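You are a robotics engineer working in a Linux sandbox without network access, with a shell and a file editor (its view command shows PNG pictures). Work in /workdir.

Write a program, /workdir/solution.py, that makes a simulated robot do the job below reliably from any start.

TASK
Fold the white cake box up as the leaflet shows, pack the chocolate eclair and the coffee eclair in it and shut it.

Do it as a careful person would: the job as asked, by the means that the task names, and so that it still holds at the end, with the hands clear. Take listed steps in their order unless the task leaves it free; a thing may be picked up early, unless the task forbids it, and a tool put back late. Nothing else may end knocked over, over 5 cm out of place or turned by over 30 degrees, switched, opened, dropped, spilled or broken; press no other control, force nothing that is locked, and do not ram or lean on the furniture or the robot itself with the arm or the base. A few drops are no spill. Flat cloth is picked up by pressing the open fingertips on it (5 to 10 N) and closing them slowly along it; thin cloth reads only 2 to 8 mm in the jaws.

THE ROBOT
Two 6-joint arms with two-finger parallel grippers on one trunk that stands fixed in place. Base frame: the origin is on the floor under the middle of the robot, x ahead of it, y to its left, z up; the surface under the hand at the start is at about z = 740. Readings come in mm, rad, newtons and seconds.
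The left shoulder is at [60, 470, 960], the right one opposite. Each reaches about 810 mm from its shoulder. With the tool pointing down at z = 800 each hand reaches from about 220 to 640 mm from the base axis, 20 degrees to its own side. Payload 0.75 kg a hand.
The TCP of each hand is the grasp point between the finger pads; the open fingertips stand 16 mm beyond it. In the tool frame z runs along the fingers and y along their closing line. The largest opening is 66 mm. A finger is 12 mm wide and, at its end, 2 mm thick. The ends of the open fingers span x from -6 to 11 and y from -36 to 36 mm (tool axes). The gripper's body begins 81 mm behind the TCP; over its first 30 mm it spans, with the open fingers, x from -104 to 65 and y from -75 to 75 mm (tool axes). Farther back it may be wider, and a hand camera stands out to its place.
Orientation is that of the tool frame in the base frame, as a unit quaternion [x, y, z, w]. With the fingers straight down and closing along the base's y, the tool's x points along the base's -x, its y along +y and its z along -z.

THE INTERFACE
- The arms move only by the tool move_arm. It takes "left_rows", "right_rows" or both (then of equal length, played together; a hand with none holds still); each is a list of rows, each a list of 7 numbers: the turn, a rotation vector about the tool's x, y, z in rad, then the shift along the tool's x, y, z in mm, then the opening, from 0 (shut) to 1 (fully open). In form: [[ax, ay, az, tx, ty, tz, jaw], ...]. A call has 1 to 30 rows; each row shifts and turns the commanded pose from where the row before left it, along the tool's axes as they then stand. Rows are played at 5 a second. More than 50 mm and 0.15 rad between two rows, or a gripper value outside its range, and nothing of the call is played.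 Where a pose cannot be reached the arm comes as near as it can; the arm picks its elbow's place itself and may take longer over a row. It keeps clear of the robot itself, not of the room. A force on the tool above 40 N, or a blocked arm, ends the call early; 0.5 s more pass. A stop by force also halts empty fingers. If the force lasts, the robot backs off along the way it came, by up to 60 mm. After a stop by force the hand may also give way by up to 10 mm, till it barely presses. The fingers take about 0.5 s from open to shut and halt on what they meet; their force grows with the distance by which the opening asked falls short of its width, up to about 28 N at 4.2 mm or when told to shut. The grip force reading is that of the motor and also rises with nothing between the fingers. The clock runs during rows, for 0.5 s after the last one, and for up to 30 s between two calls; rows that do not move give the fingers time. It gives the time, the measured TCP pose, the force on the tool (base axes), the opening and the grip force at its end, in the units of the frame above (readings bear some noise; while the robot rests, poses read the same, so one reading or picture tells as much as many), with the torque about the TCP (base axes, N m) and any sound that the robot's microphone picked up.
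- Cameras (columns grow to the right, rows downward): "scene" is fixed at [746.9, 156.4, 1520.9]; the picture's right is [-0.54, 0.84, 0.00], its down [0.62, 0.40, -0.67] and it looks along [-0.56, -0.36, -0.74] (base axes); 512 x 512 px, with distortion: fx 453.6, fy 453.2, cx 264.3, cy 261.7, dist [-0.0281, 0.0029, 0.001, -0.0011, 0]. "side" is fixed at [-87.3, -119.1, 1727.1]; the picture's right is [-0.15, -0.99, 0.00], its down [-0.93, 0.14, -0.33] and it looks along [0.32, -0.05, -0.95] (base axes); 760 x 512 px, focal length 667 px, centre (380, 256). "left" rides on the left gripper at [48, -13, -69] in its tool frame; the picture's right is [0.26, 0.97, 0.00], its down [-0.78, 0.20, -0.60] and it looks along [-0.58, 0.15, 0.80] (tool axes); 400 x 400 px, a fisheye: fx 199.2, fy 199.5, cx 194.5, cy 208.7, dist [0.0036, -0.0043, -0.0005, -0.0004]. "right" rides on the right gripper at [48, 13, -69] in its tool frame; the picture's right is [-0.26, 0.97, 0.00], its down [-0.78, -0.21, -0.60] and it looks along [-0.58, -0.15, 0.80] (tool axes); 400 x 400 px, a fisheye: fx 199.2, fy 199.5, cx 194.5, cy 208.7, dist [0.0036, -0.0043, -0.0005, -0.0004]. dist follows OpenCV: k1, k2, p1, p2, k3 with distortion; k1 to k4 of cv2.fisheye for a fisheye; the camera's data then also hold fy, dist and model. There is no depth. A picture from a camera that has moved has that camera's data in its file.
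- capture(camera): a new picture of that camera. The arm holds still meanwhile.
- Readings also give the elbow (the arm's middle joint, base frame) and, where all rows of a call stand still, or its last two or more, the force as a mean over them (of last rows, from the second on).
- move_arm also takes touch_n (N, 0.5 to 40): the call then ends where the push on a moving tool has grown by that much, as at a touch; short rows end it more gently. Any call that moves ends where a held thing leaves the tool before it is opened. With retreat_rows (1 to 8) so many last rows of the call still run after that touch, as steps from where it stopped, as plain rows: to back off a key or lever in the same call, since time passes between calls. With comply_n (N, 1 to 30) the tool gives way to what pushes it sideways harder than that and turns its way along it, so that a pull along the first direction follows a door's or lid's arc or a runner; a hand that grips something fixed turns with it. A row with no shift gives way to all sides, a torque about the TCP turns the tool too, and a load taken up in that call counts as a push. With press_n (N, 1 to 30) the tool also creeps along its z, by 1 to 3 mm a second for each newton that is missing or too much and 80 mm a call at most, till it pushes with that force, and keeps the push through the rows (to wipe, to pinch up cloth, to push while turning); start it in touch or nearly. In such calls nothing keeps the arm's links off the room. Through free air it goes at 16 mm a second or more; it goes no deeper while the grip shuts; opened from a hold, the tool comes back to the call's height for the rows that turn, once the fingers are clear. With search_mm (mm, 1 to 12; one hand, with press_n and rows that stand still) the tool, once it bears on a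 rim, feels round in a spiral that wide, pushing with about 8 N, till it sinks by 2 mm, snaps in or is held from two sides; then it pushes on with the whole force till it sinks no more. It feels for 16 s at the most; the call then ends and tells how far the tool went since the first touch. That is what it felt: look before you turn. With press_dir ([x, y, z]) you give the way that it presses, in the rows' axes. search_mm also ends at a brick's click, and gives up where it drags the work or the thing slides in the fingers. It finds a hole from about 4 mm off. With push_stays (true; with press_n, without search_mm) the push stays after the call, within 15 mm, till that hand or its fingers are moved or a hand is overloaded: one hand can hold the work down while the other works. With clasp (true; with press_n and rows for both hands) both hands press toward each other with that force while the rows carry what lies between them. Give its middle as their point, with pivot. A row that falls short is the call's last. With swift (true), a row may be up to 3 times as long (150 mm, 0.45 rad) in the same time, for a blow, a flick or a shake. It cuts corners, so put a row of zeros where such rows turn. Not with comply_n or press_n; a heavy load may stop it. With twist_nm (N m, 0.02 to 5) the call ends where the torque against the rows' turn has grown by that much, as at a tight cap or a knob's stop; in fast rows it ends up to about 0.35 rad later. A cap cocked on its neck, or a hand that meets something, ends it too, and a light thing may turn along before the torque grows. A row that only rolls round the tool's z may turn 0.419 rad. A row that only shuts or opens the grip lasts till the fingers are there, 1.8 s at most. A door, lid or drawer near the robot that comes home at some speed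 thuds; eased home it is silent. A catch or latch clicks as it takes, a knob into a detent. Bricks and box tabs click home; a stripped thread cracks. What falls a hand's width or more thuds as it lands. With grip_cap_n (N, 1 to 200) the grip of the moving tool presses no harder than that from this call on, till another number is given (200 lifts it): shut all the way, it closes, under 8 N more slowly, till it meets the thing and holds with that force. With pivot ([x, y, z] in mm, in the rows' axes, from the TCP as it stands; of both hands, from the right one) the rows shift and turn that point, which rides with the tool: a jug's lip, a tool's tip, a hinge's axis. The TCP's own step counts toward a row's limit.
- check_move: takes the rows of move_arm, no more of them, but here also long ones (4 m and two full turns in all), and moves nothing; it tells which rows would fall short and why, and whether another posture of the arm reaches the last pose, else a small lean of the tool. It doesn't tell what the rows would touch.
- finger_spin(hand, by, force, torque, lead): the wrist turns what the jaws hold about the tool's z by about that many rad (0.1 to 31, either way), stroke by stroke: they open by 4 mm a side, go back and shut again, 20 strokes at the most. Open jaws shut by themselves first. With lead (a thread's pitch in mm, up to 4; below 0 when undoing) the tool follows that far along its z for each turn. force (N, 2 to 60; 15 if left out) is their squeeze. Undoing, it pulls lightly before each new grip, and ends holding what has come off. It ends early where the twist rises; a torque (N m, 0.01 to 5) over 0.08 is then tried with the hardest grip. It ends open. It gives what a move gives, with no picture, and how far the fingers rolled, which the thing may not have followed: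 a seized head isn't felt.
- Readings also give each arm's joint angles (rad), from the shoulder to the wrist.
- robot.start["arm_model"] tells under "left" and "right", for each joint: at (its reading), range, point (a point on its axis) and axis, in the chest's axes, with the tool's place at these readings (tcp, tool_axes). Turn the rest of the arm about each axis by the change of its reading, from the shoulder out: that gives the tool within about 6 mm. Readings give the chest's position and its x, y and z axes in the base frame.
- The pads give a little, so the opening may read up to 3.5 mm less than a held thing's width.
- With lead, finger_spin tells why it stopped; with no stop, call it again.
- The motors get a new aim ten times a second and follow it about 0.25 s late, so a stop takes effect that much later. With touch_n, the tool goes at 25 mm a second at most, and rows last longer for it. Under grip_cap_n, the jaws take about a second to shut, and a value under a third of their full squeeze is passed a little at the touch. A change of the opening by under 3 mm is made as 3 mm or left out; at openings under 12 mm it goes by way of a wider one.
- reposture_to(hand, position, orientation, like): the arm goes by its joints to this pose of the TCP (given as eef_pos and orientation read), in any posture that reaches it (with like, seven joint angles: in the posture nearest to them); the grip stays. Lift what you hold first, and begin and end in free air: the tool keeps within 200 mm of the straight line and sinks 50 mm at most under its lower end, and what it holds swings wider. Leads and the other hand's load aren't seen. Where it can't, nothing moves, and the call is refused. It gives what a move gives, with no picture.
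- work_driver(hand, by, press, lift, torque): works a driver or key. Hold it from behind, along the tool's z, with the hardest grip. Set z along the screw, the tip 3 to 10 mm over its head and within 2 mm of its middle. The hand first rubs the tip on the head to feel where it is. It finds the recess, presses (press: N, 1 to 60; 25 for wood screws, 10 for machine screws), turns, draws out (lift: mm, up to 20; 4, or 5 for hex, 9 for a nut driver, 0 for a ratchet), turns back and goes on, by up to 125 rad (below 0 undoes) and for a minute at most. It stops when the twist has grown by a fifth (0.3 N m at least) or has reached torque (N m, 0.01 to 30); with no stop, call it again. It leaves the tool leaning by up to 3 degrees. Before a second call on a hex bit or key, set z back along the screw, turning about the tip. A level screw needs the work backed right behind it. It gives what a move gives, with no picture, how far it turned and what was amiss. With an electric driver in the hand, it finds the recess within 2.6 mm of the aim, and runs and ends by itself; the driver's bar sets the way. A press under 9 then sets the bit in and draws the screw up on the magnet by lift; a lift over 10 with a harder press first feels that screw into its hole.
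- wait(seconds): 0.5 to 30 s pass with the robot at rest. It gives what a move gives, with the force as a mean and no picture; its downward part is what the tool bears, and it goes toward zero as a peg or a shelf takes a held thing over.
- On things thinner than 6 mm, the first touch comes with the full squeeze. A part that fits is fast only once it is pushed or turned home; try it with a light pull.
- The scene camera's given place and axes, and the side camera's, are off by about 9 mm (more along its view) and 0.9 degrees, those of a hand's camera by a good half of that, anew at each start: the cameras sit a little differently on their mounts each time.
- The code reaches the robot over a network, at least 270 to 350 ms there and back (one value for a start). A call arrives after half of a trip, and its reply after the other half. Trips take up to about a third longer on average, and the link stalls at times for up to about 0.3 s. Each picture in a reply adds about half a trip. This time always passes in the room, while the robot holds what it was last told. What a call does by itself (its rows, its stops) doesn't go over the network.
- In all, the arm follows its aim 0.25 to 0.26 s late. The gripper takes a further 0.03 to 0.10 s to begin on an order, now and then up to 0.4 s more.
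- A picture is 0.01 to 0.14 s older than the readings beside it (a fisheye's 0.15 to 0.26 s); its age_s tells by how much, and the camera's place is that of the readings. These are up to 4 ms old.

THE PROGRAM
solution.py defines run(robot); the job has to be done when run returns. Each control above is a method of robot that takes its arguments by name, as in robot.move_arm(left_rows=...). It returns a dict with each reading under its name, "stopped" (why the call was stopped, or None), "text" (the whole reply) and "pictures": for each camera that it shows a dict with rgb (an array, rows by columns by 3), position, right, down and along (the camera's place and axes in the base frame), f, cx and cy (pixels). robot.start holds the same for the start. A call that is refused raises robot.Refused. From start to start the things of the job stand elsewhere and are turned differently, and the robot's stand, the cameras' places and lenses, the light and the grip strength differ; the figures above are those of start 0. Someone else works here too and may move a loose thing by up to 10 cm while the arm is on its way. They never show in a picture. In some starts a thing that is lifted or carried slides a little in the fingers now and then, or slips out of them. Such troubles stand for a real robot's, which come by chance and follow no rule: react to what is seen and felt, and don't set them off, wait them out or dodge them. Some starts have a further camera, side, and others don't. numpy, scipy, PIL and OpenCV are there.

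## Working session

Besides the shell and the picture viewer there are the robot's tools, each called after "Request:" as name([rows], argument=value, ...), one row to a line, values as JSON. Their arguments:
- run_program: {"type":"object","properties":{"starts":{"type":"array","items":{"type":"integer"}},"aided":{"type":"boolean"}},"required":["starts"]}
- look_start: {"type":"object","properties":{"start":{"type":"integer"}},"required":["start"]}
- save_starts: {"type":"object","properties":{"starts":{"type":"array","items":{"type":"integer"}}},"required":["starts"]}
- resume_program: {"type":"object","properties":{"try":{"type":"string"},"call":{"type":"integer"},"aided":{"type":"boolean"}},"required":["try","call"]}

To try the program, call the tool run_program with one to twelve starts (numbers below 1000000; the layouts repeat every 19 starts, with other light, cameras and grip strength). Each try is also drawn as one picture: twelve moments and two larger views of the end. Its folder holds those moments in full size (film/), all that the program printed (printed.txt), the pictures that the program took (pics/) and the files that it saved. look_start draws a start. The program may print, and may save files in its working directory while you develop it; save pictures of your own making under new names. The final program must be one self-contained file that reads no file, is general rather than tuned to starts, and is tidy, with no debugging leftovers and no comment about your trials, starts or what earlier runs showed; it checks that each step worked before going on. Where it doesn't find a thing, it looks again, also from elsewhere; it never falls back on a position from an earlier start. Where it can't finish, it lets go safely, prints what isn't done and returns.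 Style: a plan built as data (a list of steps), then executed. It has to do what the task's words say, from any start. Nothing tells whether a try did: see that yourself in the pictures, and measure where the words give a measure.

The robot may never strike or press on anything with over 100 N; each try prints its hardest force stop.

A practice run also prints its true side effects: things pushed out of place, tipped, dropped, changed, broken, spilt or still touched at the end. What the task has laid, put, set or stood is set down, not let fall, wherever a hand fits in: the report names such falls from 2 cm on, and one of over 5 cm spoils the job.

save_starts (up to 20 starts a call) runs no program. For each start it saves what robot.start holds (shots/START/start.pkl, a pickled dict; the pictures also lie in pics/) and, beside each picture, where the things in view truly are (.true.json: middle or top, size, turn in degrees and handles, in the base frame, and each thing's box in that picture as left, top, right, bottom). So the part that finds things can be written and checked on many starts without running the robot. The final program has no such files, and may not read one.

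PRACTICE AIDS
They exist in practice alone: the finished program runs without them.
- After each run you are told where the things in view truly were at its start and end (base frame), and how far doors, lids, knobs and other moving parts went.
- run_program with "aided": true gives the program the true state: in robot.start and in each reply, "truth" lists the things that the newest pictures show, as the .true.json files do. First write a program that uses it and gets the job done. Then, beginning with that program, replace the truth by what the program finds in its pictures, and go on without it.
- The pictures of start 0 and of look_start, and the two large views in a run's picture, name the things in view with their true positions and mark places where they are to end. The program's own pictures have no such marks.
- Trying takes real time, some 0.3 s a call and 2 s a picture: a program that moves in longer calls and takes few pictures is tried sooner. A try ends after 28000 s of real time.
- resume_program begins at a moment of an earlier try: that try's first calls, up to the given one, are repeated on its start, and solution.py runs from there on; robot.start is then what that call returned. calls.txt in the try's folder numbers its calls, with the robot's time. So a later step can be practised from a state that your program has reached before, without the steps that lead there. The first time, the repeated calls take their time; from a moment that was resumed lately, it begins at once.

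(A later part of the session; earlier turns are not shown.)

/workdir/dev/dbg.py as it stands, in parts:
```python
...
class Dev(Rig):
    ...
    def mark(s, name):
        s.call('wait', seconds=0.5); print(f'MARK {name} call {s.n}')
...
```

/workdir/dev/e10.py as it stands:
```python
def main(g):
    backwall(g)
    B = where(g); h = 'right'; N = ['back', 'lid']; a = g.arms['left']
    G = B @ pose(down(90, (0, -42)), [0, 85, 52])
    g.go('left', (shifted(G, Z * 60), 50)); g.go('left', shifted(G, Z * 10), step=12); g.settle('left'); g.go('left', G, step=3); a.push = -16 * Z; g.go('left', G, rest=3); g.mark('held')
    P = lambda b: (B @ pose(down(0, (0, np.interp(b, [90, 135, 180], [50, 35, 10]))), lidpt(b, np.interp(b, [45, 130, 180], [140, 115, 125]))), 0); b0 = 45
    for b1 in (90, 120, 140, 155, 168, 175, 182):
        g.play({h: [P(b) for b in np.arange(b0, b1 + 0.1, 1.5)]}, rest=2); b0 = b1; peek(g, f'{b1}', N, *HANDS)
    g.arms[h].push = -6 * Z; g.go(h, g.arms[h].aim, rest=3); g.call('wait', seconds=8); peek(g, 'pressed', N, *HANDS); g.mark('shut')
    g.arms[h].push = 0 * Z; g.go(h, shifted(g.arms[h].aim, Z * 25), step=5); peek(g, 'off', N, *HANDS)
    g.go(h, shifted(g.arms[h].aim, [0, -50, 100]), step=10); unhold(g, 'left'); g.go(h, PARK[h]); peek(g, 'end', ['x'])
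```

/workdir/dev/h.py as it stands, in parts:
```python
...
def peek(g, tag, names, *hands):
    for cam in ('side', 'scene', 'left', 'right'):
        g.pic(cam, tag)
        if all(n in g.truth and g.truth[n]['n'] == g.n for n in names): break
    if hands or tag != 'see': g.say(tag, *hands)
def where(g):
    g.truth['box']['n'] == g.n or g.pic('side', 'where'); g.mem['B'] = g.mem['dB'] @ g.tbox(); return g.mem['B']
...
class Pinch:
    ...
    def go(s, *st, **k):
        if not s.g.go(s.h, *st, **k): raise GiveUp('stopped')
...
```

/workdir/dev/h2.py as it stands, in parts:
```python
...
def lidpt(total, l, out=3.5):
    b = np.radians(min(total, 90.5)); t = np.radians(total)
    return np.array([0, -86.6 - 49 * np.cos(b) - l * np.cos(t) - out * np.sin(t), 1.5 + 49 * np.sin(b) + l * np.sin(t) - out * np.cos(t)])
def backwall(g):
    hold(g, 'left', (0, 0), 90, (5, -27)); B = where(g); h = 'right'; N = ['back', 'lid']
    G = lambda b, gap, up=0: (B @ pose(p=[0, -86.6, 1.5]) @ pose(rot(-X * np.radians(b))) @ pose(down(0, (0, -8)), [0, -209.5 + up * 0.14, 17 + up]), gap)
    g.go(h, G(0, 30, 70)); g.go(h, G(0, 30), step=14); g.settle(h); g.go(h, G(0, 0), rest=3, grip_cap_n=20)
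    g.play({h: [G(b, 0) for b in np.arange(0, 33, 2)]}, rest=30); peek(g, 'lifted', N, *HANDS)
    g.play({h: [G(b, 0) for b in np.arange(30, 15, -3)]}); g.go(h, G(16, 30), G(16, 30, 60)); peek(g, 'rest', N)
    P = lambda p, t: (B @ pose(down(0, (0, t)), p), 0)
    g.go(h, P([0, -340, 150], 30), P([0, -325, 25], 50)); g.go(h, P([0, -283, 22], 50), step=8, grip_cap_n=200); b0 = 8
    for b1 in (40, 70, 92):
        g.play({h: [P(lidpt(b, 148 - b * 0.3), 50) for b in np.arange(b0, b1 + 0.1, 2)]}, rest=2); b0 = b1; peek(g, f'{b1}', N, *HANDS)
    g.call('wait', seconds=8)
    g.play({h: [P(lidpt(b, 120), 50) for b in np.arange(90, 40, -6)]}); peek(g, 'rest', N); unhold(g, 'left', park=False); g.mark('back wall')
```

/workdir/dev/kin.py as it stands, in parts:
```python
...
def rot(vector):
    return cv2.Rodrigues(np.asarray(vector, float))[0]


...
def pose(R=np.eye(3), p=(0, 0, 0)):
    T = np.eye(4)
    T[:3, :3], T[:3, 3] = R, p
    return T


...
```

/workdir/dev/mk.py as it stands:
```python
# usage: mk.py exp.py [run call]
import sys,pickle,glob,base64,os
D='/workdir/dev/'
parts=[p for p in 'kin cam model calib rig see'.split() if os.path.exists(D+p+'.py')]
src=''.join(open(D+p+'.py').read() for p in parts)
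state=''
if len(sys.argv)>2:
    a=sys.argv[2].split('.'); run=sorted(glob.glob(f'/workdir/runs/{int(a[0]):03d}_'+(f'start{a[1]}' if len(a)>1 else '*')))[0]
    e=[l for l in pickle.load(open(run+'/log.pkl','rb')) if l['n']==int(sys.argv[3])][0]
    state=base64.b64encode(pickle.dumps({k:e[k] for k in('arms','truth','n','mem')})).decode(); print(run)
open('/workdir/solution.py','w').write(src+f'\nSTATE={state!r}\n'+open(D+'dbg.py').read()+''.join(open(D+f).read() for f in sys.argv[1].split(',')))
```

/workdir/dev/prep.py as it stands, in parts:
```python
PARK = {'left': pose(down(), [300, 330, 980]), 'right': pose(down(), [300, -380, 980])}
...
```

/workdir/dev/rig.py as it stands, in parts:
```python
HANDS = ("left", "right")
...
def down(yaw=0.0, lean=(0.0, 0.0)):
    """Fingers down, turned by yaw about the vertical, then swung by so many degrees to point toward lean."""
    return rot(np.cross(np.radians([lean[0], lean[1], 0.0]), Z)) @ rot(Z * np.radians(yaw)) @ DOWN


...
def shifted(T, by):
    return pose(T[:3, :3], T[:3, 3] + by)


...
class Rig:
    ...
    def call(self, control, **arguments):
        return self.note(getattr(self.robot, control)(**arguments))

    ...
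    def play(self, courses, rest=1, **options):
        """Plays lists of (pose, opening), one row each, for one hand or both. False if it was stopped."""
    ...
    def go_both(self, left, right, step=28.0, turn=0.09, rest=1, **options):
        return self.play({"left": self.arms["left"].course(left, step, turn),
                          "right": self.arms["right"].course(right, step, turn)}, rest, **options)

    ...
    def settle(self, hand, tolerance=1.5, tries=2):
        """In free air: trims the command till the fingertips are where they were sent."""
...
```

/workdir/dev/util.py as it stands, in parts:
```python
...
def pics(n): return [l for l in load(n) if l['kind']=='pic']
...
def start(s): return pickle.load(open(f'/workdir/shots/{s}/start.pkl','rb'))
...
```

```bash
cd /workdir; cat dev/kin.py dev/cam.py dev/calib.py dev/util.py dev/mont.py; ls runs/045_start2 runs/045_start2/film | head -40; cat runs/045_start2/printed.txt | cut -c1-220
```

```text
import numpy as np
import cv2
from scipy.spatial.transform import Rotation, Slerp

TABLE = 740.0
SHOULDER = {"left": np.array([60.0, 470.0, 960.0]), "right": np.array([60.0, -470.0, 960.0])}
MIRROR = {"left": np.array([-1, 1, 1, -1, 1, -1.0]), "right": np.ones(6)}
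Q_LOW = np.array([-3.054, -1.815, 0.035, -3.054, -1.833, -3.054])
Q_HIGH = np.array([3.054, 1.222, 3.107, 3.054, 2.199, 3.054])
X, Y, Z = np.eye(3)


def rot(vector):
    return cv2.Rodrigues(np.asarray(vector, float))[0]


def rotvec(matrix):
    return Rotation.from_matrix(matrix).as_rotvec()


def pose(R=np.eye(3), p=(0, 0, 0)):
    T = np.eye(4)
    T[:3, :3], T[:3, 3] = R, p
    return T


def inv(T):
    return pose(T[:3, :3].T, -T[:3, :3].T @ T[:3, 3])


def apply(T, points):
    return np.asarray(points, float) @ T[:3, :3].T + T[:3, 3]


def unit(v):
    v = np.asarray(v, float)
    return v / np.linalg.norm(v)


FLANGE = rot(Y * np.pi / 2)


def chain(hand, q):
    """Tool pose, and the points and axes of the six joints."""
    q = np.asarray(q) * MIRROR[hand]
    R1 = rot(Z * q[0])
    R2 = R1 @ rot(Y * q[1])
    R3 = R2 @ rot(Y * (q[2] - np.pi / 2))
    R4 = R3 @ rot(X * q[3])
    R5 = R4 @ rot(Y * q[4])
    R6 = R5 @ rot(X * q[5])
    shoulder = SHOULDER[hand]
    elbow = shoulder + R2 @ [60, 0, 300]
    wrist = elbow + R3 @ [300, 0, 0]
    points = np.array([shoulder, shoulder, elbow, wrist, wrist, wrist])
    axes = np.array([Z, R1[:, 1], R1[:, 1], R3[:, 0], R4[:, 1], R5[:, 0]]) * MIRROR[hand][:, None]
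    return pose(R6 @ FLANGE, wrist + R5 @ [199.7, 0, 0]), points, axes


def forward(hand, q):
    return chain(hand, q)[0]


def jacobian(hand, q):
    T, points, axes = chain(hand, q)
    return np.vstack([np.cross(axes, T[:3, 3] - points).T, axes.T])


def inverse(hand, T):
    """Elbow-up joint angles for a tool pose, or None where it is out of reach."""
    w = T[:3, 3] - 199.7 * T[:3, 2] - SHOULDER[hand]
    yaw = np.arctan2(w[1], w[0])
    r = np.hypot(w[0], w[1])
    d = np.hypot(r, w[2])
    upper, bend = np.hypot(60, 300), np.arctan2(60, 300)
    if d > upper + 299.5:
        return None
    lift = np.arccos((upper ** 2 + d ** 2 - 300 ** 2) / (2 * upper * d))
    knee = np.arccos((upper ** 2 + 300 ** 2 - d ** 2) / (2 * upper * 300))
    q2 = np.pi / 2 - np.arctan2(w[2], r) - lift - bend
    q3 = np.pi - knee + bend
    M = (rot(Z * yaw) @ rot(Y * (q2 + q3 - np.pi / 2))).T @ T[:3, :3] @ FLANGE.T
    q = np.array([yaw, q2, q3, np.arctan2(M[1, 0], -M[2, 0]), np.arccos(np.clip(M[0, 0], -1, 1)),
                  np.arctan2(M[0, 1], M[0, 2])]) * MIRROR[hand]
    return q if np.all(q > Q_LOW) and np.all(q < Q_HIGH) else None


def camera_pose(picture):
    R = np.array([picture["right"], picture["down"], picture["along"]], float).T
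    u, _, vt = np.linalg.svd(R)
    return pose(u @ vt, picture["position"])


def project(picture, points):
    """Pixels of points given in the camera's own frame."""
    x, y, z = np.moveaxis(np.asarray(points, float), -1, 0)
    k = picture.get("dist", np.zeros(5))
    if picture.get("model") == "fisheye":
        r = np.maximum(np.hypot(x, y), 1e-9)
        t = np.arctan2(r, z)
        t2 = np.minimum(t, 1.5) ** 2
        s = t * (1 + t2 * (k[0] + t2 * (k[1] + t2 * (k[2] + t2 * k[3])))) / r
        a, b = x * s, y * s
    else:
        z = np.maximum(z, 1e-3)
        x, y = np.clip(x / z, -1.5, 1.5), np.clip(y / z, -1.5, 1.5)
        r2 = x * x + y * y
        s = 1 + r2 * (k[0] + r2 * (k[1] + r2 * k[4]))
        a = x * s + 2 * k[2] * x * y + k[3] * (r2 + 2 * x * x)
        b = y * s + k[2] * (r2 + 2 * y * y) + 2 * k[3] * x * y
    return np.stack([picture["cx"] + picture["f"] * a, picture["cy"] + picture.get("fy", picture["f"]) * b], -1)


def rays(picture, pixels):
    """Unit rays in the camera's own frame."""
    pixels = np.asarray(pixels, float).reshape(-1, 1, 2)
    K = np.array([[picture["f"], 0, picture["cx"]], [0, picture.get("fy", picture["f"]), picture["cy"]], [0, 0, 1]])
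    k = np.asarray(picture.get("dist", np.zeros(5)), float)
    if picture.get("model") == "fisheye":
        flat = cv2.fisheye.undistortPoints(pixels, K, k)
    else:
        flat = cv2.undistortPoints(pixels, K, k)
    d = np.column_stack([flat.reshape(-1, 2), np.ones(len(flat))])
    return d / np.linalg.norm(d, axis=1, keepdims=True)


OUTLINE = [[(0, 188.5), (27, 188.5)], [(29, 192), (61, 192)], [(63, 188.5), (76.3, 188.5), (79, 142)],
           [(84.5, 142), (118, 142), (129, 122), (129, 83.3)], [(130.5, 83.3), (130.5, -83.3)],
           [(129, -83.3), (129, -119), (118, -139.5), (84.5, -139.5)],
           [(77, -142), (87, -146), (97, -156), (108, -171), (117, -187), (117, -277), (77, -292)],
           [(72, -299), (60, -339), (0, -339)], [(27, 77), (63, 77)], [(63, 82), (27, 82)]]


def outline_samples(step=4.0):
    """Points on the flat blank's rim, with the outward direction at each."""
    points, outward = [], []
    for line in OUTLINE:
        for a, b in zip(np.array(line, float), np.array(line[1:], float)):
            length = np.linalg.norm(b - a)
            d = (b - a) / length
            count = max(1, int((length - 3) / step))
            for t in 1.5 + (np.arange(count) + 0.5) / count * (length - 3):
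                for sign in (1, -1):
                    points.append([sign * (a + d * t)[0], (a + d * t)[1], BOARD])
                    outward.append([-sign * d[1], d[0], 0])
    return np.array(points), np.array(outward)


RIM, RIM_OUT = outline_samples()


def twist(x):
    return pose(rot(x[:3]), x[3:])


def untwist(T):
    return np.r_[rotvec(T[:3, :3]), T[:3, 3]]


def sample(image, pixels):
    return cv2.remap(image, pixels[..., 0].astype("f4"), pixels[..., 1].astype("f4"), cv2.INTER_LINEAR)


def edge_normals(picture, T, points, along, outward):
    """Pixels of edge points, and the picture's unit normals there, pointing outward."""
    px = project(picture, apply(T, points))
    t = project(picture, apply(T, points + along)) - px
    n = t[:, ::-1] * [1, -1] / np.maximum(np.linalg.norm(t, axis=1, keepdims=True), 1e-9)
    side = ((project(picture, apply(T, points + outward)) - px) * n).sum(1)
    return px, n * np.where(side < 0, -1, 1)[:, None]


def in_view(picture, T, points, px):
    height, width = picture["rgb"].shape[:2]
    ok = (apply(T, points)[:, 2] > 10) & (px.min(1) > 3) & (px[:, 0] < width - 4) & (px[:, 1] < height - 4)
    if picture.get("model") == "fisheye":
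        ok &= np.hypot(px[:, 0] - picture["cx"], px[:, 1] - picture["cy"]) < 205
    return ok


def best_step(strength, offsets):
    """Place and height of each row's peak, to a fraction of a sample."""
    k = np.clip(strength.argmax(1), 1, strength.shape[1] - 2)
    a, b, c = (strength[np.arange(len(k)), k + d] for d in (-1, 0, 1))
    shift = np.clip(0.5 * (a - c) / np.minimum(a - 2 * b + c, -1e-6), -1, 1)
    return offsets[k] + shift * (offsets[1] - offsets[0]), b


def solve(residuals, x, steps, rounds=4):
    """Gauss-Newton with difference quotients; returns the estimate and its information matrix."""
    for _ in range(rounds):
        r = residuals(x)
        J = np.column_stack([(residuals(x + np.eye(len(x))[i] * steps[i]) - r) / steps[i] for i in range(len(x))])
        H = J.T @ J
        x = x - np.linalg.solve(H + 1e-9 * np.eye(len(x)), J.T @ r)
    return x, H


POSE_STEPS = np.array([1e-4] * 3 + [1e-2] * 3)


def fit_blank(picture, T, reaches=(20, 12, 6, 3, 2), spread=(0.08, 20)):
    """Refines T (box frame to camera frame) on the flat blank's rim.

    Returns T, the information on a twist in the camera's frame, and the number of rim points that fit."""
    rgb = cv2.GaussianBlur(picture["rgb"].astype("f4"), (0, 0), 0.7)
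    blue, red = np.log(rgb[..., 2] + 10), np.ascontiguousarray(rgb[..., 0])
    x, sigma = np.zeros(6), np.repeat(spread, 3)
    for reach in reaches:
        now = twist(x) @ T
        px, n = edge_normals(picture, now, RIM, np.cross(Z, RIM_OUT), RIM_OUT)
        s = np.arange(-reach - 2, reach + 2.1, 0.5)
        grid = px[:, None] + n[:, None] * s[None, :, None]
        b, r = sample(blue, grid), sample(red, grid)
        white = (np.minimum(r[:, :-4], r[:, 4:]) > 45) & (b[:, :-4] > np.log(r[:, :-4] + 10) - 0.4)
        strength = np.minimum(b[:, :-4] - b[:, 4:], 0.8) * white * np.exp(-0.5 * (s[2:-2] / reach) ** 2)
        offset, height = best_step(strength, s[2:-2])
        found = (height > 0.1) & in_view(picture, now, RIM, px)
        target = px + n * offset[:, None]
        miss = lambda x: ((project(picture, apply(twist(x) @ T, RIM)) - target) * n).sum(1)
        for _ in range(4):
            weight = found / (1 + (miss(x) / max(0.6, reach / 4)) ** 2) / max(1.0, reach / 3)
            x, H = solve(lambda x: np.r_[miss(x) * weight, x / sigma], x, POSE_STEPS, 1)
    return twist(x) @ T, H, int((found & (np.abs(miss(x)) < 1.2)).sum())


MOUNT = {"left": pose(rot(np.radians([-31.2, -23.98, 72.42])), [48, -12.7, -70]),
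         "right": pose(rot(np.radians([-25.7, -33.38, 100.82])), [48, 12.7, -70])}
MOUNT_SPREAD = np.array([0.005, 0.005, 0.006, 3.5, 3.5, 7.0])
TIP = pose(p=[4.0, 0, 16])


def finger_edges(width):
    """Points on the fingers' silhouette near their tips (tool frame), with the edge's way and its outside."""
    rows = []
    for sign in (1, -1):
        flip, gap = np.array([1, sign, 1]), width / 2 + 0.2
        for t in np.linspace(0.2, 0.8, 5):
            rows.append(flip * np.array([[8.85 - 9.65 * t, gap, 16], [1, 0, 0], [0, -1, 0.3]]))
        for t in np.linspace(4, 44, 11):
            rows.append(flip * np.array([[-0.8 - 0.36 * t, gap + 0.1 * t, 16 - t], [-0.36, 0.1, -1], [-0.3, -1, 0]]))
        for t in np.linspace(3, 30, 10):
            rows.append(flip * np.array([[8.85 + 0.206 * t, gap + 2.15 + 0.417 * t, 16 - t],
                                         [0.206, 0.417, -1], [1, 0.3, 0.5]]))
    return np.moveaxis(np.array(rows), 1, 0)


def fit_mount(hand, shots):
    """The camera's seat on the hand as the fingers' outline tells it: a twist and its information."""
    grey = [cv2.GaussianBlur(picture["rgb"].max(2).astype("f4"), (0, 0), 0.6) for picture, _ in shots]
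    edges = [finger_edges(width) for _, width in shots]

    def look(x, reach):
        T, found = inv(MOUNT[hand] @ twist(x)), []
        for (picture, _), image, edge in zip(shots, grey, edges):
            px, n = edge_normals(picture, T, *edge)
            s = np.arange(-reach - 1.5, reach + 1.6, 0.25)
            v = sample(image, px[:, None] + n[:, None] * s[None, :, None])
            offset, height = best_step((v[:, 12:] - v[:, :-12]) * (v[:, :-12] < 100), s[6:-6])
            found.append((px + n * offset[:, None], n, height > 40))
        return found

    def miss(x, found):
        T = inv(MOUNT[hand] @ twist(x))
        return np.concatenate([((project(shot[0], apply(T, edge[0])) - target) * n).sum(1) * ok
                               for shot, edge, (target, n, ok) in zip(shots, edges, found)])

    x = np.zeros(6)
    for reach in (24, 14, 8, 4, 2, 2):
        found = look(x, reach)
        for _ in range(4):
            weight = 1 / (1 + (miss(x, found) / max(0.6, reach / 3)) ** 2) / max(1.0, reach / 3) / len(shots) ** 0.5
            x, H = solve(lambda x: np.r_[miss(x, found) * weight * 1.5, x / MOUNT_SPREAD], x, POSE_STEPS, 1)
    return x, H


OFFSET_SPREAD = np.radians([1.2, 1.2, 1.5, 2.5, 2.5, 2.5])
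JOINT_NOISE = np.radians([0.1, 0.12, 0.15, 0.2, 0.2, 0.25])


def root(H):
    values, vectors = np.linalg.eigh(H)
    return (vectors * np.sqrt(np.maximum(values, 0))).T


def flat_pose(x):
    return pose(rot(Z * x[2]), [x[0], x[1], TABLE])


def flat_coordinates(T):
    return np.array([T[0, 3], T[1, 3], np.arctan2(T[1, 0], T[0, 0])])


def calibrate(mounts, views, places):
    """Joint offsets and camera seats of both arms and the blank's places, from the views of the flat blank.

    mounts: hand -> (twist, information); views: (hand, joint angles, T, information, index of the place)."""
    hands = list(mounts)
    terms = []
    for hand, q, T, H, place in views:
        C = forward(hand, q) @ MOUNT[hand]
        G = np.column_stack([untwist(inv(forward(hand, q + e * 1e-4) @ MOUNT[hand]) @ C) / 1e-4 for e in np.eye(6)])
        covariance = np.linalg.inv(H) * 2 + (G * JOINT_NOISE ** 2) @ G.T
        terms.append((12 * hands.index(hand), hand, q, inv(T), root(np.linalg.inv(covariance)), place))
    first = 12 * len(hands)
    start = np.concatenate([np.r_[np.zeros(6), mounts[h][0]] for h in hands] + [flat_coordinates(B) for B in places])
    seats = [root(mounts[h][1]) for h in hands]

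    def residuals(x):
        out = [(x[first:] - start[first:]) / np.tile([15, 15, 0.05], len(places))]
        for i, seat in enumerate(seats):
            out += [x[12 * i:12 * i + 6] / OFFSET_SPREAD, seat @ (x - start)[12 * i + 6:12 * i + 12]]
        for i, hand, q, seen, weight, place in terms:
            C = forward(hand, q + x[i:i + 6]) @ MOUNT[hand] @ twist(x[i + 6:i + 12])
            r = weight @ untwist(inv(C) @ flat_pose(x[first + 3 * place:]) @ seen)
            out.append(r / (1 + r @ r / 25) ** 0.25)
        return np.concatenate(out)

    steps = np.concatenate([np.r_[[1e-4] * 6, POSE_STEPS]] * len(hands) + [[1e-2, 1e-2, 1e-4]] * len(places))
    x, _ = solve(residuals, start, steps, 5)
    arms = {h: (x[12 * i:12 * i + 6], MOUNT[h] @ twist(x[12 * i + 6:12 * i + 12])) for i, h in enumerate(hands)}
    return arms, [flat_pose(x[first + 3 * i:]) for i in range(len(places))]
import pickle,glob,json,sys
exec(open('/workdir/dev/kin.py').read()); exec(open('/workdir/dev/cam.py').read())
np.set_printoptions(suppress=True,linewidth=200,precision=2)
def rundir(n):
    a=str(n).split('.'); return sorted(glob.glob(f'/workdir/runs/{int(a[0]):03d}_'+(f'start{a[1]}' if len(a)>1 else '*')))[0]
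def load(n):
    run=rundir(n)
    return pickle.load(open(run+'/log.pkl','rb'))
def pics(n): return [l for l in load(n) if l['kind']=='pic']
def truth(s):
    things={}
    for f in glob.glob(f'/workdir/shots/{s}/pics/*.true.json'):
        for t in json.load(open(f))['things']: things[t['name'].replace('white cake box ','')]=t
    return things
def start(s): return pickle.load(open(f'/workdir/shots/{s}/start.pkl','rb'))
def boxpose(t):
    b=t['white cake box']; c=np.array(b['centre'],float); a=np.radians(b['yaw']+180)
    return pose(rot(Z*a),[c[0],c[1],740])
def rectify(p,T,u0,u1,v0,v1,s=2,z=3):
    # T: box -> camera ; image rows: u decreasing, cols: v decreasing
    U,V=np.meshgrid(np.arange(u1,u0,-1/s),np.arange(v1,v0,-1/s),indexing='ij')
    px=project(p,apply(T,np.stack([U,V,U*0+z],-1))).astype('f4')
    return cv2.remap(p['rgb'][:,:,::-1].copy(),px[...,0],px[...,1],cv2.INTER_CUBIC)
exec(open('/workdir/dev/model.py').read()); exec(open('/workdir/dev/calib.py').read())
def draw(p,T,P,good=None,S=2):
    im=cv2.resize(p['rgb'][:,:,::-1],None,fx=S,fy=S,interpolation=cv2.INTER_CUBIC)
    for i,q in enumerate(project(p,apply(T,P))):
        cv2.circle(im,tuple(((q+.5)*S-.5).round().astype(int)),1,(0,200,0) if good is None or good[i] else (0,0,255),-1)
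    return im
import sys,pickle,glob,cv2,numpy as np
# usage: mont.py run [sel] [cols] [size]
a=sys.argv[1].split('.'); run=sorted(glob.glob(f'/workdir/runs/{int(a[0]):03d}_'+(f'start{a[1]}' if len(a)>1 else '*')))[0]
L=[l for l in pickle.load(open(run+'/log.pkl','rb')) if l['kind']=='pic']
sel=sys.argv[2] if len(sys.argv)>2 else ':'
idx=list(range(len(L)))
idx=eval(f'idx[{sel}]') if ':' in sel else [int(i) for i in sel.split(',')]
cols=int(sys.argv[3]) if len(sys.argv)>3 else 4
S=int(sys.argv[4]) if len(sys.argv)>4 else 400
ims=[]
for i in idx:
    l=L[i]; im=l['pic']['rgb'][:,:,::-1].copy()
    if im.shape[1]>im.shape[0]:
        m=(im.shape[1]-im.shape[0])//2; im=im[:,m:m+im.shape[0]]
    im=cv2.resize(im,(S,S),interpolation=cv2.INTER_CUBIC if S>im.shape[0] else cv2.INTER_AREA)
    cv2.putText(im,f"{i} {l['cam']} {l['tag']}",(3,14),0,0.45,(0,255,0),1); ims.append(im)
while len(ims)%cols: ims.append(ims[0]*0)
cv2.imwrite('/workdir/v/m.png',np.vstack([np.hstack(ims[i:i+cols]) for i in range(0,len(ims),cols)]))
print(len(L))
runs/045_start2:
calls.txt
film
film.png
log.pkl
pics
printed.txt
solution.py

runs/045_start2/film:
00_1307s.png
01_1375s.png
02_1375s.png
03_1453s.png
04_1453s.png
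05_1519s.png
06_1519s.png
07_1599s.png
08_1599s.png
09_1634s.png
10_1634s.png
11_1635s.png
[695] lifted: l -1,-2,5 e -1,-2,2 w51.0 g0 F -3,6,24 r -2,-253,127 e -2,2,-0 w2.0 g20 F -5,-4,-0 | back=18 far back ear=78 far front ear=90 far side=89 far wing=91 flap=92 front=90 inner=100 lid=19 near back ear=78 near 
[698] rest: | back=2 flap=95 lid=4 | 367,-143,741 1
[702] 40: l -1,-2,4 e -1,-2,1 w51.0 g0 F -1,3,25 r 0,-231,118 e 0,-1,1 w0.0 g7 F 10,-2,-6 | back=3 flap=100 lid=6 | 367,-144,741 1
[704] 70: l -0,-2,4 e -0,-2,1 w50.8 g0 F -0,3,24 r -1,-150,165 e -1,0,-1 w0.0 g7 F 1,-2,-6 |  | 367,-144,741 1
[706] 92: l -0,-2,4 e -0,-2,1 w50.8 g0 F -0,2,22 r -2,-85,171 e -2,0,-0 w0.0 g7 F -10,-4,1 |  | 367,-144,741 1
[709] rest: |  | 367,-144,741 1
MARK back wall call 711
MARK held call 716
[719] 90: l -0,88,45 e -0,3,-7 w51.0 g1 F 0,3,16 r -1,-91,176 e -1,-1,-1 w0.0 g7 F -9,-2,2 |  | 367,-143,741 1
[721] 120: l -0,88,45 e -0,3,-7 w51.0 g1 F -1,3,16 r -2,-31,154 e -2,-1,-1 w0.0 g7 F -9,-6,1 |  | 367,-143,741 1
[723] 140: l 0,88,45 e 0,3,-7 w51.0 g1 F -2,3,16 r -1,-1,129 e -1,-2,0 w0.0 g7 F -8,-7,1 |  | 367,-143,741 1
[725] 155: l 0,88,45 e 0,3,-7 w51.0 g1 F -1,3,16 r -2,20,105 e -2,-1,0 w0.0 g7 F -5,-4,3 | far back ear=77 | 367,-143,741 1
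[727] 168: l 0,88,45 e 0,3,-7 w51.0 g1 F -1,4,16 r -2,31,81 e -2,-1,0 w0.0 g7 F -9,-9,1 |  | 367,-143,741 1
[729] 175: l 0,88,45 e 0,3,-7 w51.0 g0 F -1,3,15 r -1,35,67 e -1,-1,-0 w0.0 g7 F -8,-10,1 |  | 367,-143,741 1
[731] 182: l 0,88,45 e 0,3,-7 w51.0 g1 F -1,3,16 r 0,37,53 e 0,-1,1 w0.0 g7 F -9,-10,1 |  | 367,-144,741 1
[734] pressed: l -6,95,26 e -6,10,-26 w51.0 g0 F 1,0,2 r -2,36,47 e -2,-2,-5 w0.0 g7 F -3,-3,1 |  | 367,-144,741 1
MARK shut call 735
[737] off: l -6,96,25 e -6,11,-27 w51.0 g0 F 0,1,3 r -1,38,76 e -1,-1,-0 w0.0 g7 F -2,-0,-9 |  | 367,-144,741 1
[746] end: |  | 367,-144,741 1
```

```bash
cd /workdir; ls v | head -50; nproc; free -g; python3 -c "import mujoco" ; python3 -c "import numba"; python3 -c "import torch"; python3 -c "import cv2; print(cv2.__version__)"; cat shots/2/pics/*scene*.true.json | head -c 3000
```

```text
l.png
m.png
m1.png
m2.png
right.png
scene.png
side.png
2
               total        used        free      shared  buff/cache   available
Mem:               3           0           3           0           0           3
Swap:              0           0           0
4.12.0
{"time_s": 0.0, "things": [{"name": "white cake box", "centre": [349.0, -236.0, 741.0], "size": [163.0, 173.0, 3.0], "yaw": -177.0, "tilt": 0, "foot_top_z": [740.0, 743.0], "box": [195, 281, 313, 357]}, {"name": "chocolate eclair", "centre": [478.0, 201.0, 756.0], "size": [32.0, 105.0, 24.0], "yaw": -105.0, "tilt": 0, "foot_top_z": [744.0, 767.0], "box": [203, 189, 246, 204]}, {"name": "white cake box inside", "top": [349.0, -238.0, 743.0], "size": [136.0, 136.0], "yaw": -177.0}, {"name": "coffee eclair", "centre": [458.0, 127.0, 756.0], "size": [32.0, 105.0, 24.0], "yaw": -105.0, "tilt": 0, "foot_top_z": [744.0, 767.0], "box": [207, 204, 252, 220]}, {"name": "white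 cake box left side", "centre": [455.0, -230.0, 741.0], "moves": "turns", "axis": [0.06, -1.0, 0.0], "pivot": [430.0, -231.0, 741.0], "now": 0.0, "shut_open": [90.0, 0.0], "box": [268, 275, 333, 327]}, {"name": "white cake box left back ear", "centre": [461.0, -341.0, 741.0], "handles": [[452.0, -362.0, 741.0]], "moves": "turns", "axis": [-1.0, -0.06, 0.0], "pivot": [460.0, -313.0, 741.0], "now": 0.0, "shut_open": [90.0, 0.0], "box": [313, 320, 344, 345]}, {"name": "white cake box back wall", "centre": [355.0, -347.0, 741.0], "moves": "turns", "axis": [-1.0, -0.06, 0.0], "pivot": [354.0, -322.0, 741.0], "now": -0.0, "shut_open": [90.0, 0.0], "box": [235, 328, 327, 374]}, {"name": "white cake box left front ear", "centre": [448.0, -118.0, 741.0], "handles": [[437.0, -96.0, 741.0]], "moves": "turns", "axis": [1.0, 0.06, 0.0], "pivot": [451.0, -147.0, 741.0], "now": -0.0, "shut_open": [90.0, 0.0], "box": [256, 263, 287, 281]}, {"name": "cake box leaflet", "centre": [674.0, -267.0, 873.0], "size": [420.0, 193.0, 265.0], "yaw": -89.0, "tilt": 0, "foot_top_z": [740.0, 1005.0], "box": [310, 122, 522, 358]}, {"name": "white cake box front wall", "centre": [343.0, -125.0, 741.0], "moves": "turns", "axis": [1.0, 0.06, 0.0], "pivot": [344.0, -150.0, 741.0], "now": -0.0, "shut_open": [90.0, 0.0], "box": [184, 268, 267, 304]}, {"name": "small baking tray", "centre": [468.0, 164.0, 745.0], "size": [170.0, 140.0, 10.0], "yaw": -105.0, "tilt": 0, "foot_top_z": [740.0, 750.0], "box": [195, 188, 261, 229]}, {"name": "white cake box right side", "centre": [243.0, -242.0, 741.0], "moves": "turns", "axis": [-0.06, 1.0, 0.0], "pivot": [267.0, -241.0, 741.0], "now": 0.0, "shut_open": [90.0, 0.0], "box": [173, 305, 234, 365]}, {"name": "white cake box left lid wing", "centre": [457.0, -451.0, 741.0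], "handles": [[472.0, -461.0, 741.0]], "moves": "turns", "axis": [0.06, -1.0, 0.0], "pivot": [438.0, -449.0, 741.0], "now": 0.0, "shut_open": [90.0, 0.0], "box": [327, 345, 390, 399]}, {"name": "white cake box wall top", "centre": [341.0, -97.0, 741.0], "moves": "turns", "axis": [1.0, 0.06, 0.0], "pivot": [341.0, -101.0, 741.0], "now": -0.0, "shut_open": [90.0, 0.0], "box": [185, 268, 254, 290]}, {"name": "white cake box right back ear", "centre": [249.0, -352.0, 741.0], "handles": [[255.0, -373.0, 741.0]], "moves"Traceback (most recent call last):
  File "<string>", line 1, in <module>
    import numba
ModuleNotFoundError: No module named 'numba'
Traceback (most recent call last):
  File "<string>", line 1, in <module>
    import torch
ModuleNotFoundError: No module named 'torch'
```

View /workdir/runs/045_start2/film/11_1635s.png

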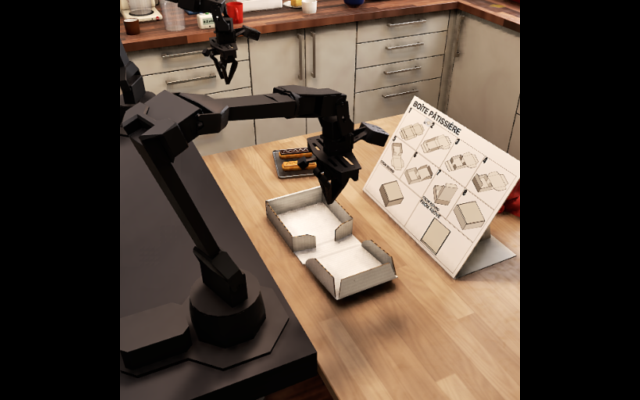

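```bash
cd /workdir; cat > /tmp/a.py <<'E'
exec(open('/workdir/dev/util.py').read())
s=start(2); p=s['pictures']['side']; print({k:(v.shape if k=='rgb' else v) for k,v in p.items()})
for l in pics(45): print(l['n'],l['cam'],l['tag'],end=' | ')
E
python3 /tmp/a.py; ls runs/021_start2/pics | head; python3 dev/mont.py 45 -8: 4 400
```

```text
{'position': array([  79.3, -252.8, 1786.7]), 'right': array([ 0.44, -0.9 ,  0.  ]), 'down': array([-0.84, -0.42, -0.33]), 'along': array([ 0.3 ,  0.15, -0.94]), 'f': 633.8, 'cx': 380.0, 'cy': 256.0, 'age_s': 0.104, 'rgb': (512, 760, 3)}
682 side where | 692 side lifted | 693 scene lifted | 694 left lifted | 695 right lifted | 698 side rest | 702 side 40 | 704 side 70 | 706 side 92 | 709 side rest | 719 side 90 | 721 side 120 | 723 side 140 | 725 side 155 | 727 side 168 | 729 side 175 | 731 side 182 | 734 side pressed | 737 side off | 743 side end | 744 scene end | 745 left end | 746 right end | 000_left.json
000_left.png
000_right.json
000_right.png
000_scene.json
000_scene.png
000_side.json
000_side.png
006_right.json
006_right.png
23
```

View /workdir/v/l.png

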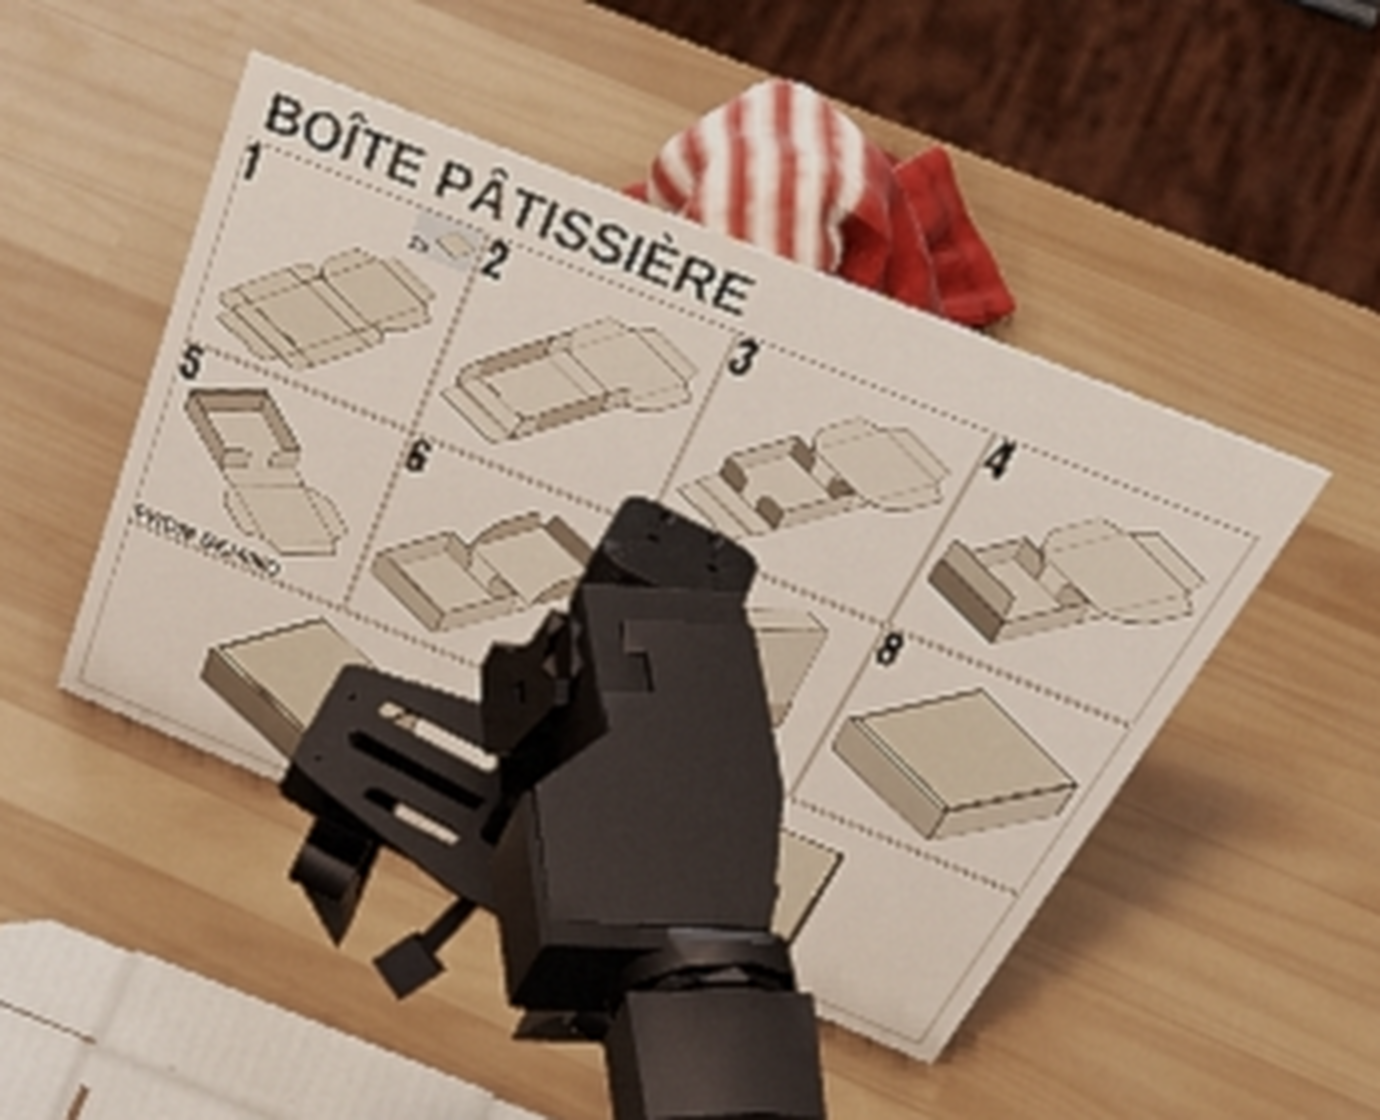

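```bash
cd /workdir; python3 - <<'E'
s=open('dev/h2.py').read()
s=s[:s.index('def backwall')]+'''def clamp(g, h='left', u=-81.5, v=45, lean=-40):
    a = g.arms[h]; B = where(g); G = B @ pose(down(-90, (0, lean)), [u, v, 30])
    g.go(h, (shifted(G, Z * 80), 30)); g.go(h, shifted(G, Z * 30), step=14); g.settle(h); g.go(h, G, step=10); g.settle(h)
    g.go(h, (G, 0), rest=4, grip_cap_n=28); a.push = -4 * Z; g.go(h, G)
def unclamp(g, h='left'):
    a = g.arms[h]; a.push = 0 * Z; G = a.aim
    g.go(h, G, (G, 24), rest=2); g.go(h, G @ pose(p=[0, 0, -90]), step=14)
def backwall(g):
    clamp(g); B = where(g); h = 'right'; N = ['back', 'lid']
    G = lambda b, gap, up=0: (B @ pose(p=[0, -86.6, 1.5]) @ pose(rot(-X * np.radians(b))) @ pose(down(0, (0, 0)), [0, -209.5 + up * 0.14, 17 + up]), gap)
    g.go(h, G(0, 30, 70)); g.go(h, G(0, 30), step=14); g.settle(h); g.go(h, G(0, 0), rest=3, grip_cap_n=28)
    g.play({h: [G(b, 0) for b in np.arange(0, 51, 2.5)]}, rest=30); peek(g, 'lifted', N, *HANDS)
    g.play({h: [G(b, 0) for b in np.arange(48, 24, -3)]}); g.go(h, G(26, 30), G(26, 30, 60)); peek(g, 'rest', N); g.mark('lifted')
    P = lambda p, t: (B @ pose(down(0, (0, t)), p), 0)
    g.go(h, P([0, -340, 200], 20), P([0, -330, 15], 50)); g.go(h, P([0, -255, 15], 50), step=10, grip_cap_n=200); b0 = 8
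    for b1 in (40, 70, 94):
        g.play({h: [P(lidpt(b, 128 - b * 0.2), 50 + b * 0.2) for b in np.arange(b0, b1 + 0.1, 2)]}, rest=2); b0 = b1; peek(g, f'{b1}', N, *HANDS)
    g.call('wait', seconds=8)
    g.play({h: [P(lidpt(b, 110), 50 + b * 0.2) for b in np.arange(90, 40, -6)]}); peek(g, 'rest', N); g.mark('back wall')
'''
open('dev/h2.py','w').write(s)
open('dev/e10.py','w').write('''def main(g):
    backwall(g)
    B = where(g); h = 'right'; N = ['back', 'lid']; a = g.arms['left']
    P = lambda b: (B @ pose(down(0, (0, np.interp(b, [90, 135, 180], [60, 35, 10]))), lidpt(b, np.interp(b, [45, 130, 180], [135, 115, 110]))), 0); b0 = 45
    for b1 in (90, 115, 132, 150, 162, 170, 176, 182):
        g.play({h: [P(b) for b in np.arange(b0, b1 + 0.1, 1.5)]}, rest=2); b0 = b1; peek(g, f'{b1}', N, *HANDS)
        if b1 == 132: g.mark('half'); unclamp(g); peek(g, 'free', N, *HANDS)
    g.arms[h].push = -6 * Z; g.go(h, g.arms[h].aim, rest=3); g.call('wait', seconds=8); peek(g, 'pressed', N, *HANDS); g.mark('shut')
    g.arms[h].push = 0 * Z; g.go(h, shifted(g.arms[h].aim, Z * 25), step=5); peek(g, 'off', N, *HANDS)
    g.go(h, shifted(g.arms[h].aim, [0, -50, 100]), step=10); g.go_both([PARK['left']], [PARK[h]]); peek(g, 'end', ['x'])
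''')
E
python3 dev/mk.py prep.py,h.py,h2.py,e10.py 44 681
```

```text
/workdir/runs/044_start2
```

Request:
resume_program(try="044_start2", call=681, aided=true)

```text
start 2: the program ran to its end; ended at 1633 s after 66 calls; force stops 0; side effects: none; picture: runs/046_start2/film.png
truly, at the start (base frame, mm): white cake box middle [349.0, -236.0, 741.0], turned -177.0 degrees; chocolate eclair middle [478.0, 201.0, 756.0], turned -105.0 degrees; white cake box inside top [349.0, -238.0, 743.0], turned -177.0 degrees; coffee eclair middle [458.0, 127.0, 756.0], turned -105.0 degrees; white cake box left side middle [455.0, -230.0, 741.0], turned to 0.0 degrees (shut 90.0, open 0.0); white cake box left back ear middle [461.0, -341.0, 741.0], turned to 0.0 degrees (shut 90.0, open 0.0); white cake box back wall middle [355.0, -347.0, 741.0], turned to -0.0 degrees (shut 90.0, open 0.0); white cake box left front ear middle [448.0, -118.0, 741.0], turned to -0.0 degrees (shut 90.0, open 0.0); cake box leaflet middle [674.0, -267.0, 873.0], turned -89.0 degrees; white cake box front wall middle [343.0, -125.0, 741.0], turned to -0.0 degrees (shut 90.0, open 0.0); small baking tray middle [468.0, 164.0, 745.0], turned -105.0 degrees; white cake box right side middle [243.0, -242.0, 741.0], turned to 0.0 degrees (shut 90.0, open 0.0); white cake box left lid wing middle [457.0, -451.0, 741.0], turned to 0.0 degrees (shut 90.0, open 0.0); white cake box wall top middle [341.0, -97.0, 741.0], turned to -0.0 degrees (shut 90.0, open 0.0); white cake box right back ear middle [249.0, -352.0, 741.0], turned to 0.0 degrees (shut 90.0, open 0.0); white cake box lid middle [361.0, -453.0, 741.0], turned to 0.0 degrees (shut 90.0, open 0.0)
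truly, at the end (base frame, mm): white cake box middle [373.0, -129.0, 741.0], turned -177.0 degrees; chocolate eclair middle [478.0, 201.0, 756.0], turned -105.0 degrees; white cake box inside top [373.0, -131.0, 743.0], turned -177.0 degrees; coffee eclair middle [458.0, 127.0, 756.0], turned -105.0 degrees; white cake box lid flap middle [377.0, -204.0, 910.0], turned to 99.0 degrees (shut 90.0, open 0.0); white cake box right lid wing middle [304.0, -227.0, 838.0], turned to 99.0 degrees (shut 90.0, open 0.0); white cake box lid middle [379.0, -242.0, 839.0], turned to 81.7 degrees (shut 90.0, open 0.0); white cake box left lid wing middle [452.0, -219.0, 838.0], turned to 100.1 degrees (shut 90.0, open 0.0); white cake box right back ear middle [317.0, -209.0, 771.0], turned to 103.7 degrees (shut 90.0, open 0.0); white cake box back wall middle [379.0, -238.0, 751.0], turned to 21.9 degrees (shut 90.0, open 0.0); white cake box left back ear middle [437.0, -203.0, 771.0], turned to 103.7 degrees (shut 90.0, open 0.0); small baking tray middle [468.0, 164.0, 745.0], turned -105.0 degrees; white cake box right side middle [287.0, -134.0, 766.0], turned to 79.3 degrees (shut 90.0, open 0.0); white cake box left side middle [459.0, -125.0, 766.0], turned to 79.3 degrees (shut 90.0, open 0.0); white cake box wall top middle [367.0, -12.0, 783.0], turned to 41.7 degrees (shut 90.0, open 0.0); white cake box inner wall middle [368.0, -35.0, 796.0], turned to 64.8 degrees (shut 90.0, open 0.0)
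truly, parts that move: white cake box left side turns from 90 (shut) to 0 (open) degrees: 0 at the start, 0 to 89.2 on the way, 79.3 at the end; white cake box left back ear turns from 90 (shut) to 0 (open) degrees: 0 at the start, 0 to 172 on the way, 103.7 at the end; white cake box back wall turns from 90 (shut) to 0 (open) degrees: -0 at the start, -0.5 to 43.6 on the way, 21.9 at the end; white cake box left front ear turns from 90 (shut) to 0 (open) degrees: -0 at the start, -0 to -0 on the way, -0 at the end; white cake box front wall turns from 90 (shut) to 0 (open) degrees: -0 at the start, -0 to 89.7 on the way, 51.4 at the end; white cake box right side turns from 90 (shut) to 0 (open) degrees: 0 at the start, 0 to 89.3 on the way, 79.3 at the end; white cake box left lid wing turns from 90 (shut) to 0 (open) degrees: 0 at the start, 0 to 111.7 on the way, 100.1 at the end; white cake box wall top turns from 90 (shut) to 0 (open) degrees: -0 at the start, -0 to 79.4 on the way, 41.7 at the end
e 0,-1,2 w0.0 g17 F 9,-2,-5 | back=19 far back ear=78 lid=66 | 373,-140,743 3 t1
[707] 94: l -85,42,32 e 2,-3,2 w2.0 g32 F -0,0,7 r 2,-86,159 e 2,-4,-0 w0.0 g17 F -7,-3,4 | back=23 far back ear=92 lid=86 near back ear=95 | 373,-139,743 3 t1
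[710] rest: | back=9 far back ear=78 lid=46 near back ear=79 | 373,-139,742 3 t1
MARK back wall call 711
[714] 90: l -84,44,31 e 3,-2,1 w2.0 g32 F 0,0,6 r -1,-92,175 e -1,-2,0 w0.0 g17 F -9,-3,2 | back=18 far back ear=79 lid=88 near back ear=83 | 373,-139,742 3
[716] 115: l -84,44,30 e 3,-1,0 w2.0 g32 F 0,-0,7 r 1,-42,163 e 1,-1,2 w0.0 g17 F -4,-3,3 | back=34 far back ear=138 far wing=106 lid=89 near back ear=136 near wing=107 | 374,-138,742 4
[721] 132: l -84,44,30 e 3,-1,0 w2.0 g32 F -1,0,7 r -0,-16,139 e -0,-3,1 w0.0 g16 F -8,-7,2 | far back ear=151 far wing=112 lid=102 near back ear=152 near wing=112 | 374,-138,741 4
MARK half call 722
[725] free: l -83,102,99 e 2,-1,-0 w23.8 g0 F 6,-11,-8 r 0,-14,140 e 0,-1,1 w0.0 g17 F -5,-4,3 | back=29 far back ear=150 lid=105 near back ear=150 near wing=111 | 373,-130,741 4
[727] 150: l -84,103,100 e 1,-0,1 w23.8 g0 F 5,-9,-6 r -1,10,111 e -1,-0,1 w0.0 g16 F -8,-7,2 | back=28 far back ear=163 lid=119 near back ear=164 near wing=108 | 374,-128,741 4
[729] 162: l -83,102,101 e 2,-1,2 w23.8 g0 F 4,-8,-6 r -1,20,90 e -1,1,2 w0.0 g17 F -9,-7,2 | far back ear=169 lid=127 near back ear=170 near wing=107 | 374,-128,741 4
[731] 170: l -84,103,100 e 1,0,1 w23.8 g0 F 3,-7,-6 r -1,25,79 e -1,3,5 w0.0 g17 F -8,-7,5 | back=34 far back ear=172 near back ear=172 | 374,-128,741 4
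[733] 176: l -84,103,101 e 1,-0,2 w23.8 g0 F 3,-6,-5 r -2,30,73 e -2,6,11 w0.0 g16 F -8,-7,13 | back=36 far side=88 lid=128 near side=88 near wing=117 | 374,-128,741 4
[735] 182: l -84,103,101 e 1,-0,3 w23.8 g0 F 3,-6,-4 r -1,31,69 e -1,8,19 w0.0 g17 F -13,-11,25 | back=38 inner=104 near wing=122 top=75 | 375,-128,741 4
[738] pressed: l -84,103,103 e 1,-0,4 w23.8 g0 F 2,-3,-4 r -3,29,52 e -3,5,2 w0.0 g16 F 2,3,8 | back=43 far side=84 flap=95 front=87 inner=80 lid=130 near side=84 near wing=126 top=47 | 373,-138,741 4
MARK shut call 739
[741] off: l -83,103,103 e 2,0,4 w23.8 g0 F 1,-4,-4 r -3,24,76 e -3,1,0 w0.0 g17 F 0,-0,-8 | back=36 far back ear=166 far side=80 flap=99 front=52 inner=65 lid=127 near back ear=166 near front ear=79 near side=80 near wing=107 top=42 | 373,-134,741 3
[747] end: | back=22 far back ear=104 far side=79 far wing=100 front=51 lid=82 near back ear=104 near side=79 near wing=99 | 373,-129,741 3
```

```bash
cd /workdir; head -8 runs/046_start2/printed.txt | cut -c1-330; python3 dev/mont.py 46 : 6 260
```

```text
[695] lifted: l -84,41,33 e 2,-3,3 w2.0 g32 F -0,-1,6 r -2,-208,173 e -2,0,-0 w1.7 g32 F -7,-6,-2 | back=19 far back ear=77 far front ear=90 far side=88 far wing=91 flap=82 front=90 inner=100 lid=36 near back ear=79 near front ear=90 near side=89 near wing=99 top=79 | 373,-141,745 3 t2
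[698] rest: | back=4 flap=87 lid=14 | 372,-141,744 3 t2
MARK lifted call 699
[703] 40: l -85,42,32 e 2,-3,2 w1.7 g33 F -0,0,7 r -1,-219,107 e -1,-1,0 w0.0 g17 F 9,-3,-9 | back=17 far side=89 lid=33 | 372,-141,743 3 t1
[705] 70: l -85,42,32 e 2,-3,2 w2.0 g32 F 0,1,6 r 0,-147,155 e 0,-1,2 w0.0 g17 F 9,-2,-5 | back=19 far back ear=78 lid=66 | 373,-140,743 3 t1
[707] 94: l -85,42,32 e 2,-3,2 w2.0 g32 F -0,0,7 r 2,-86,159 e 2,-4,-0 w0.0 g17 F -7,-3,4 | back=23 far back ear=92 lid=86 near back ear=95 | 373,-139,743 3 t1
[710] rest: | back=9 far back ear=78 lid=46 near back ear=79 | 373,-139,742 3 t1
MARK back wall call 711
25
```

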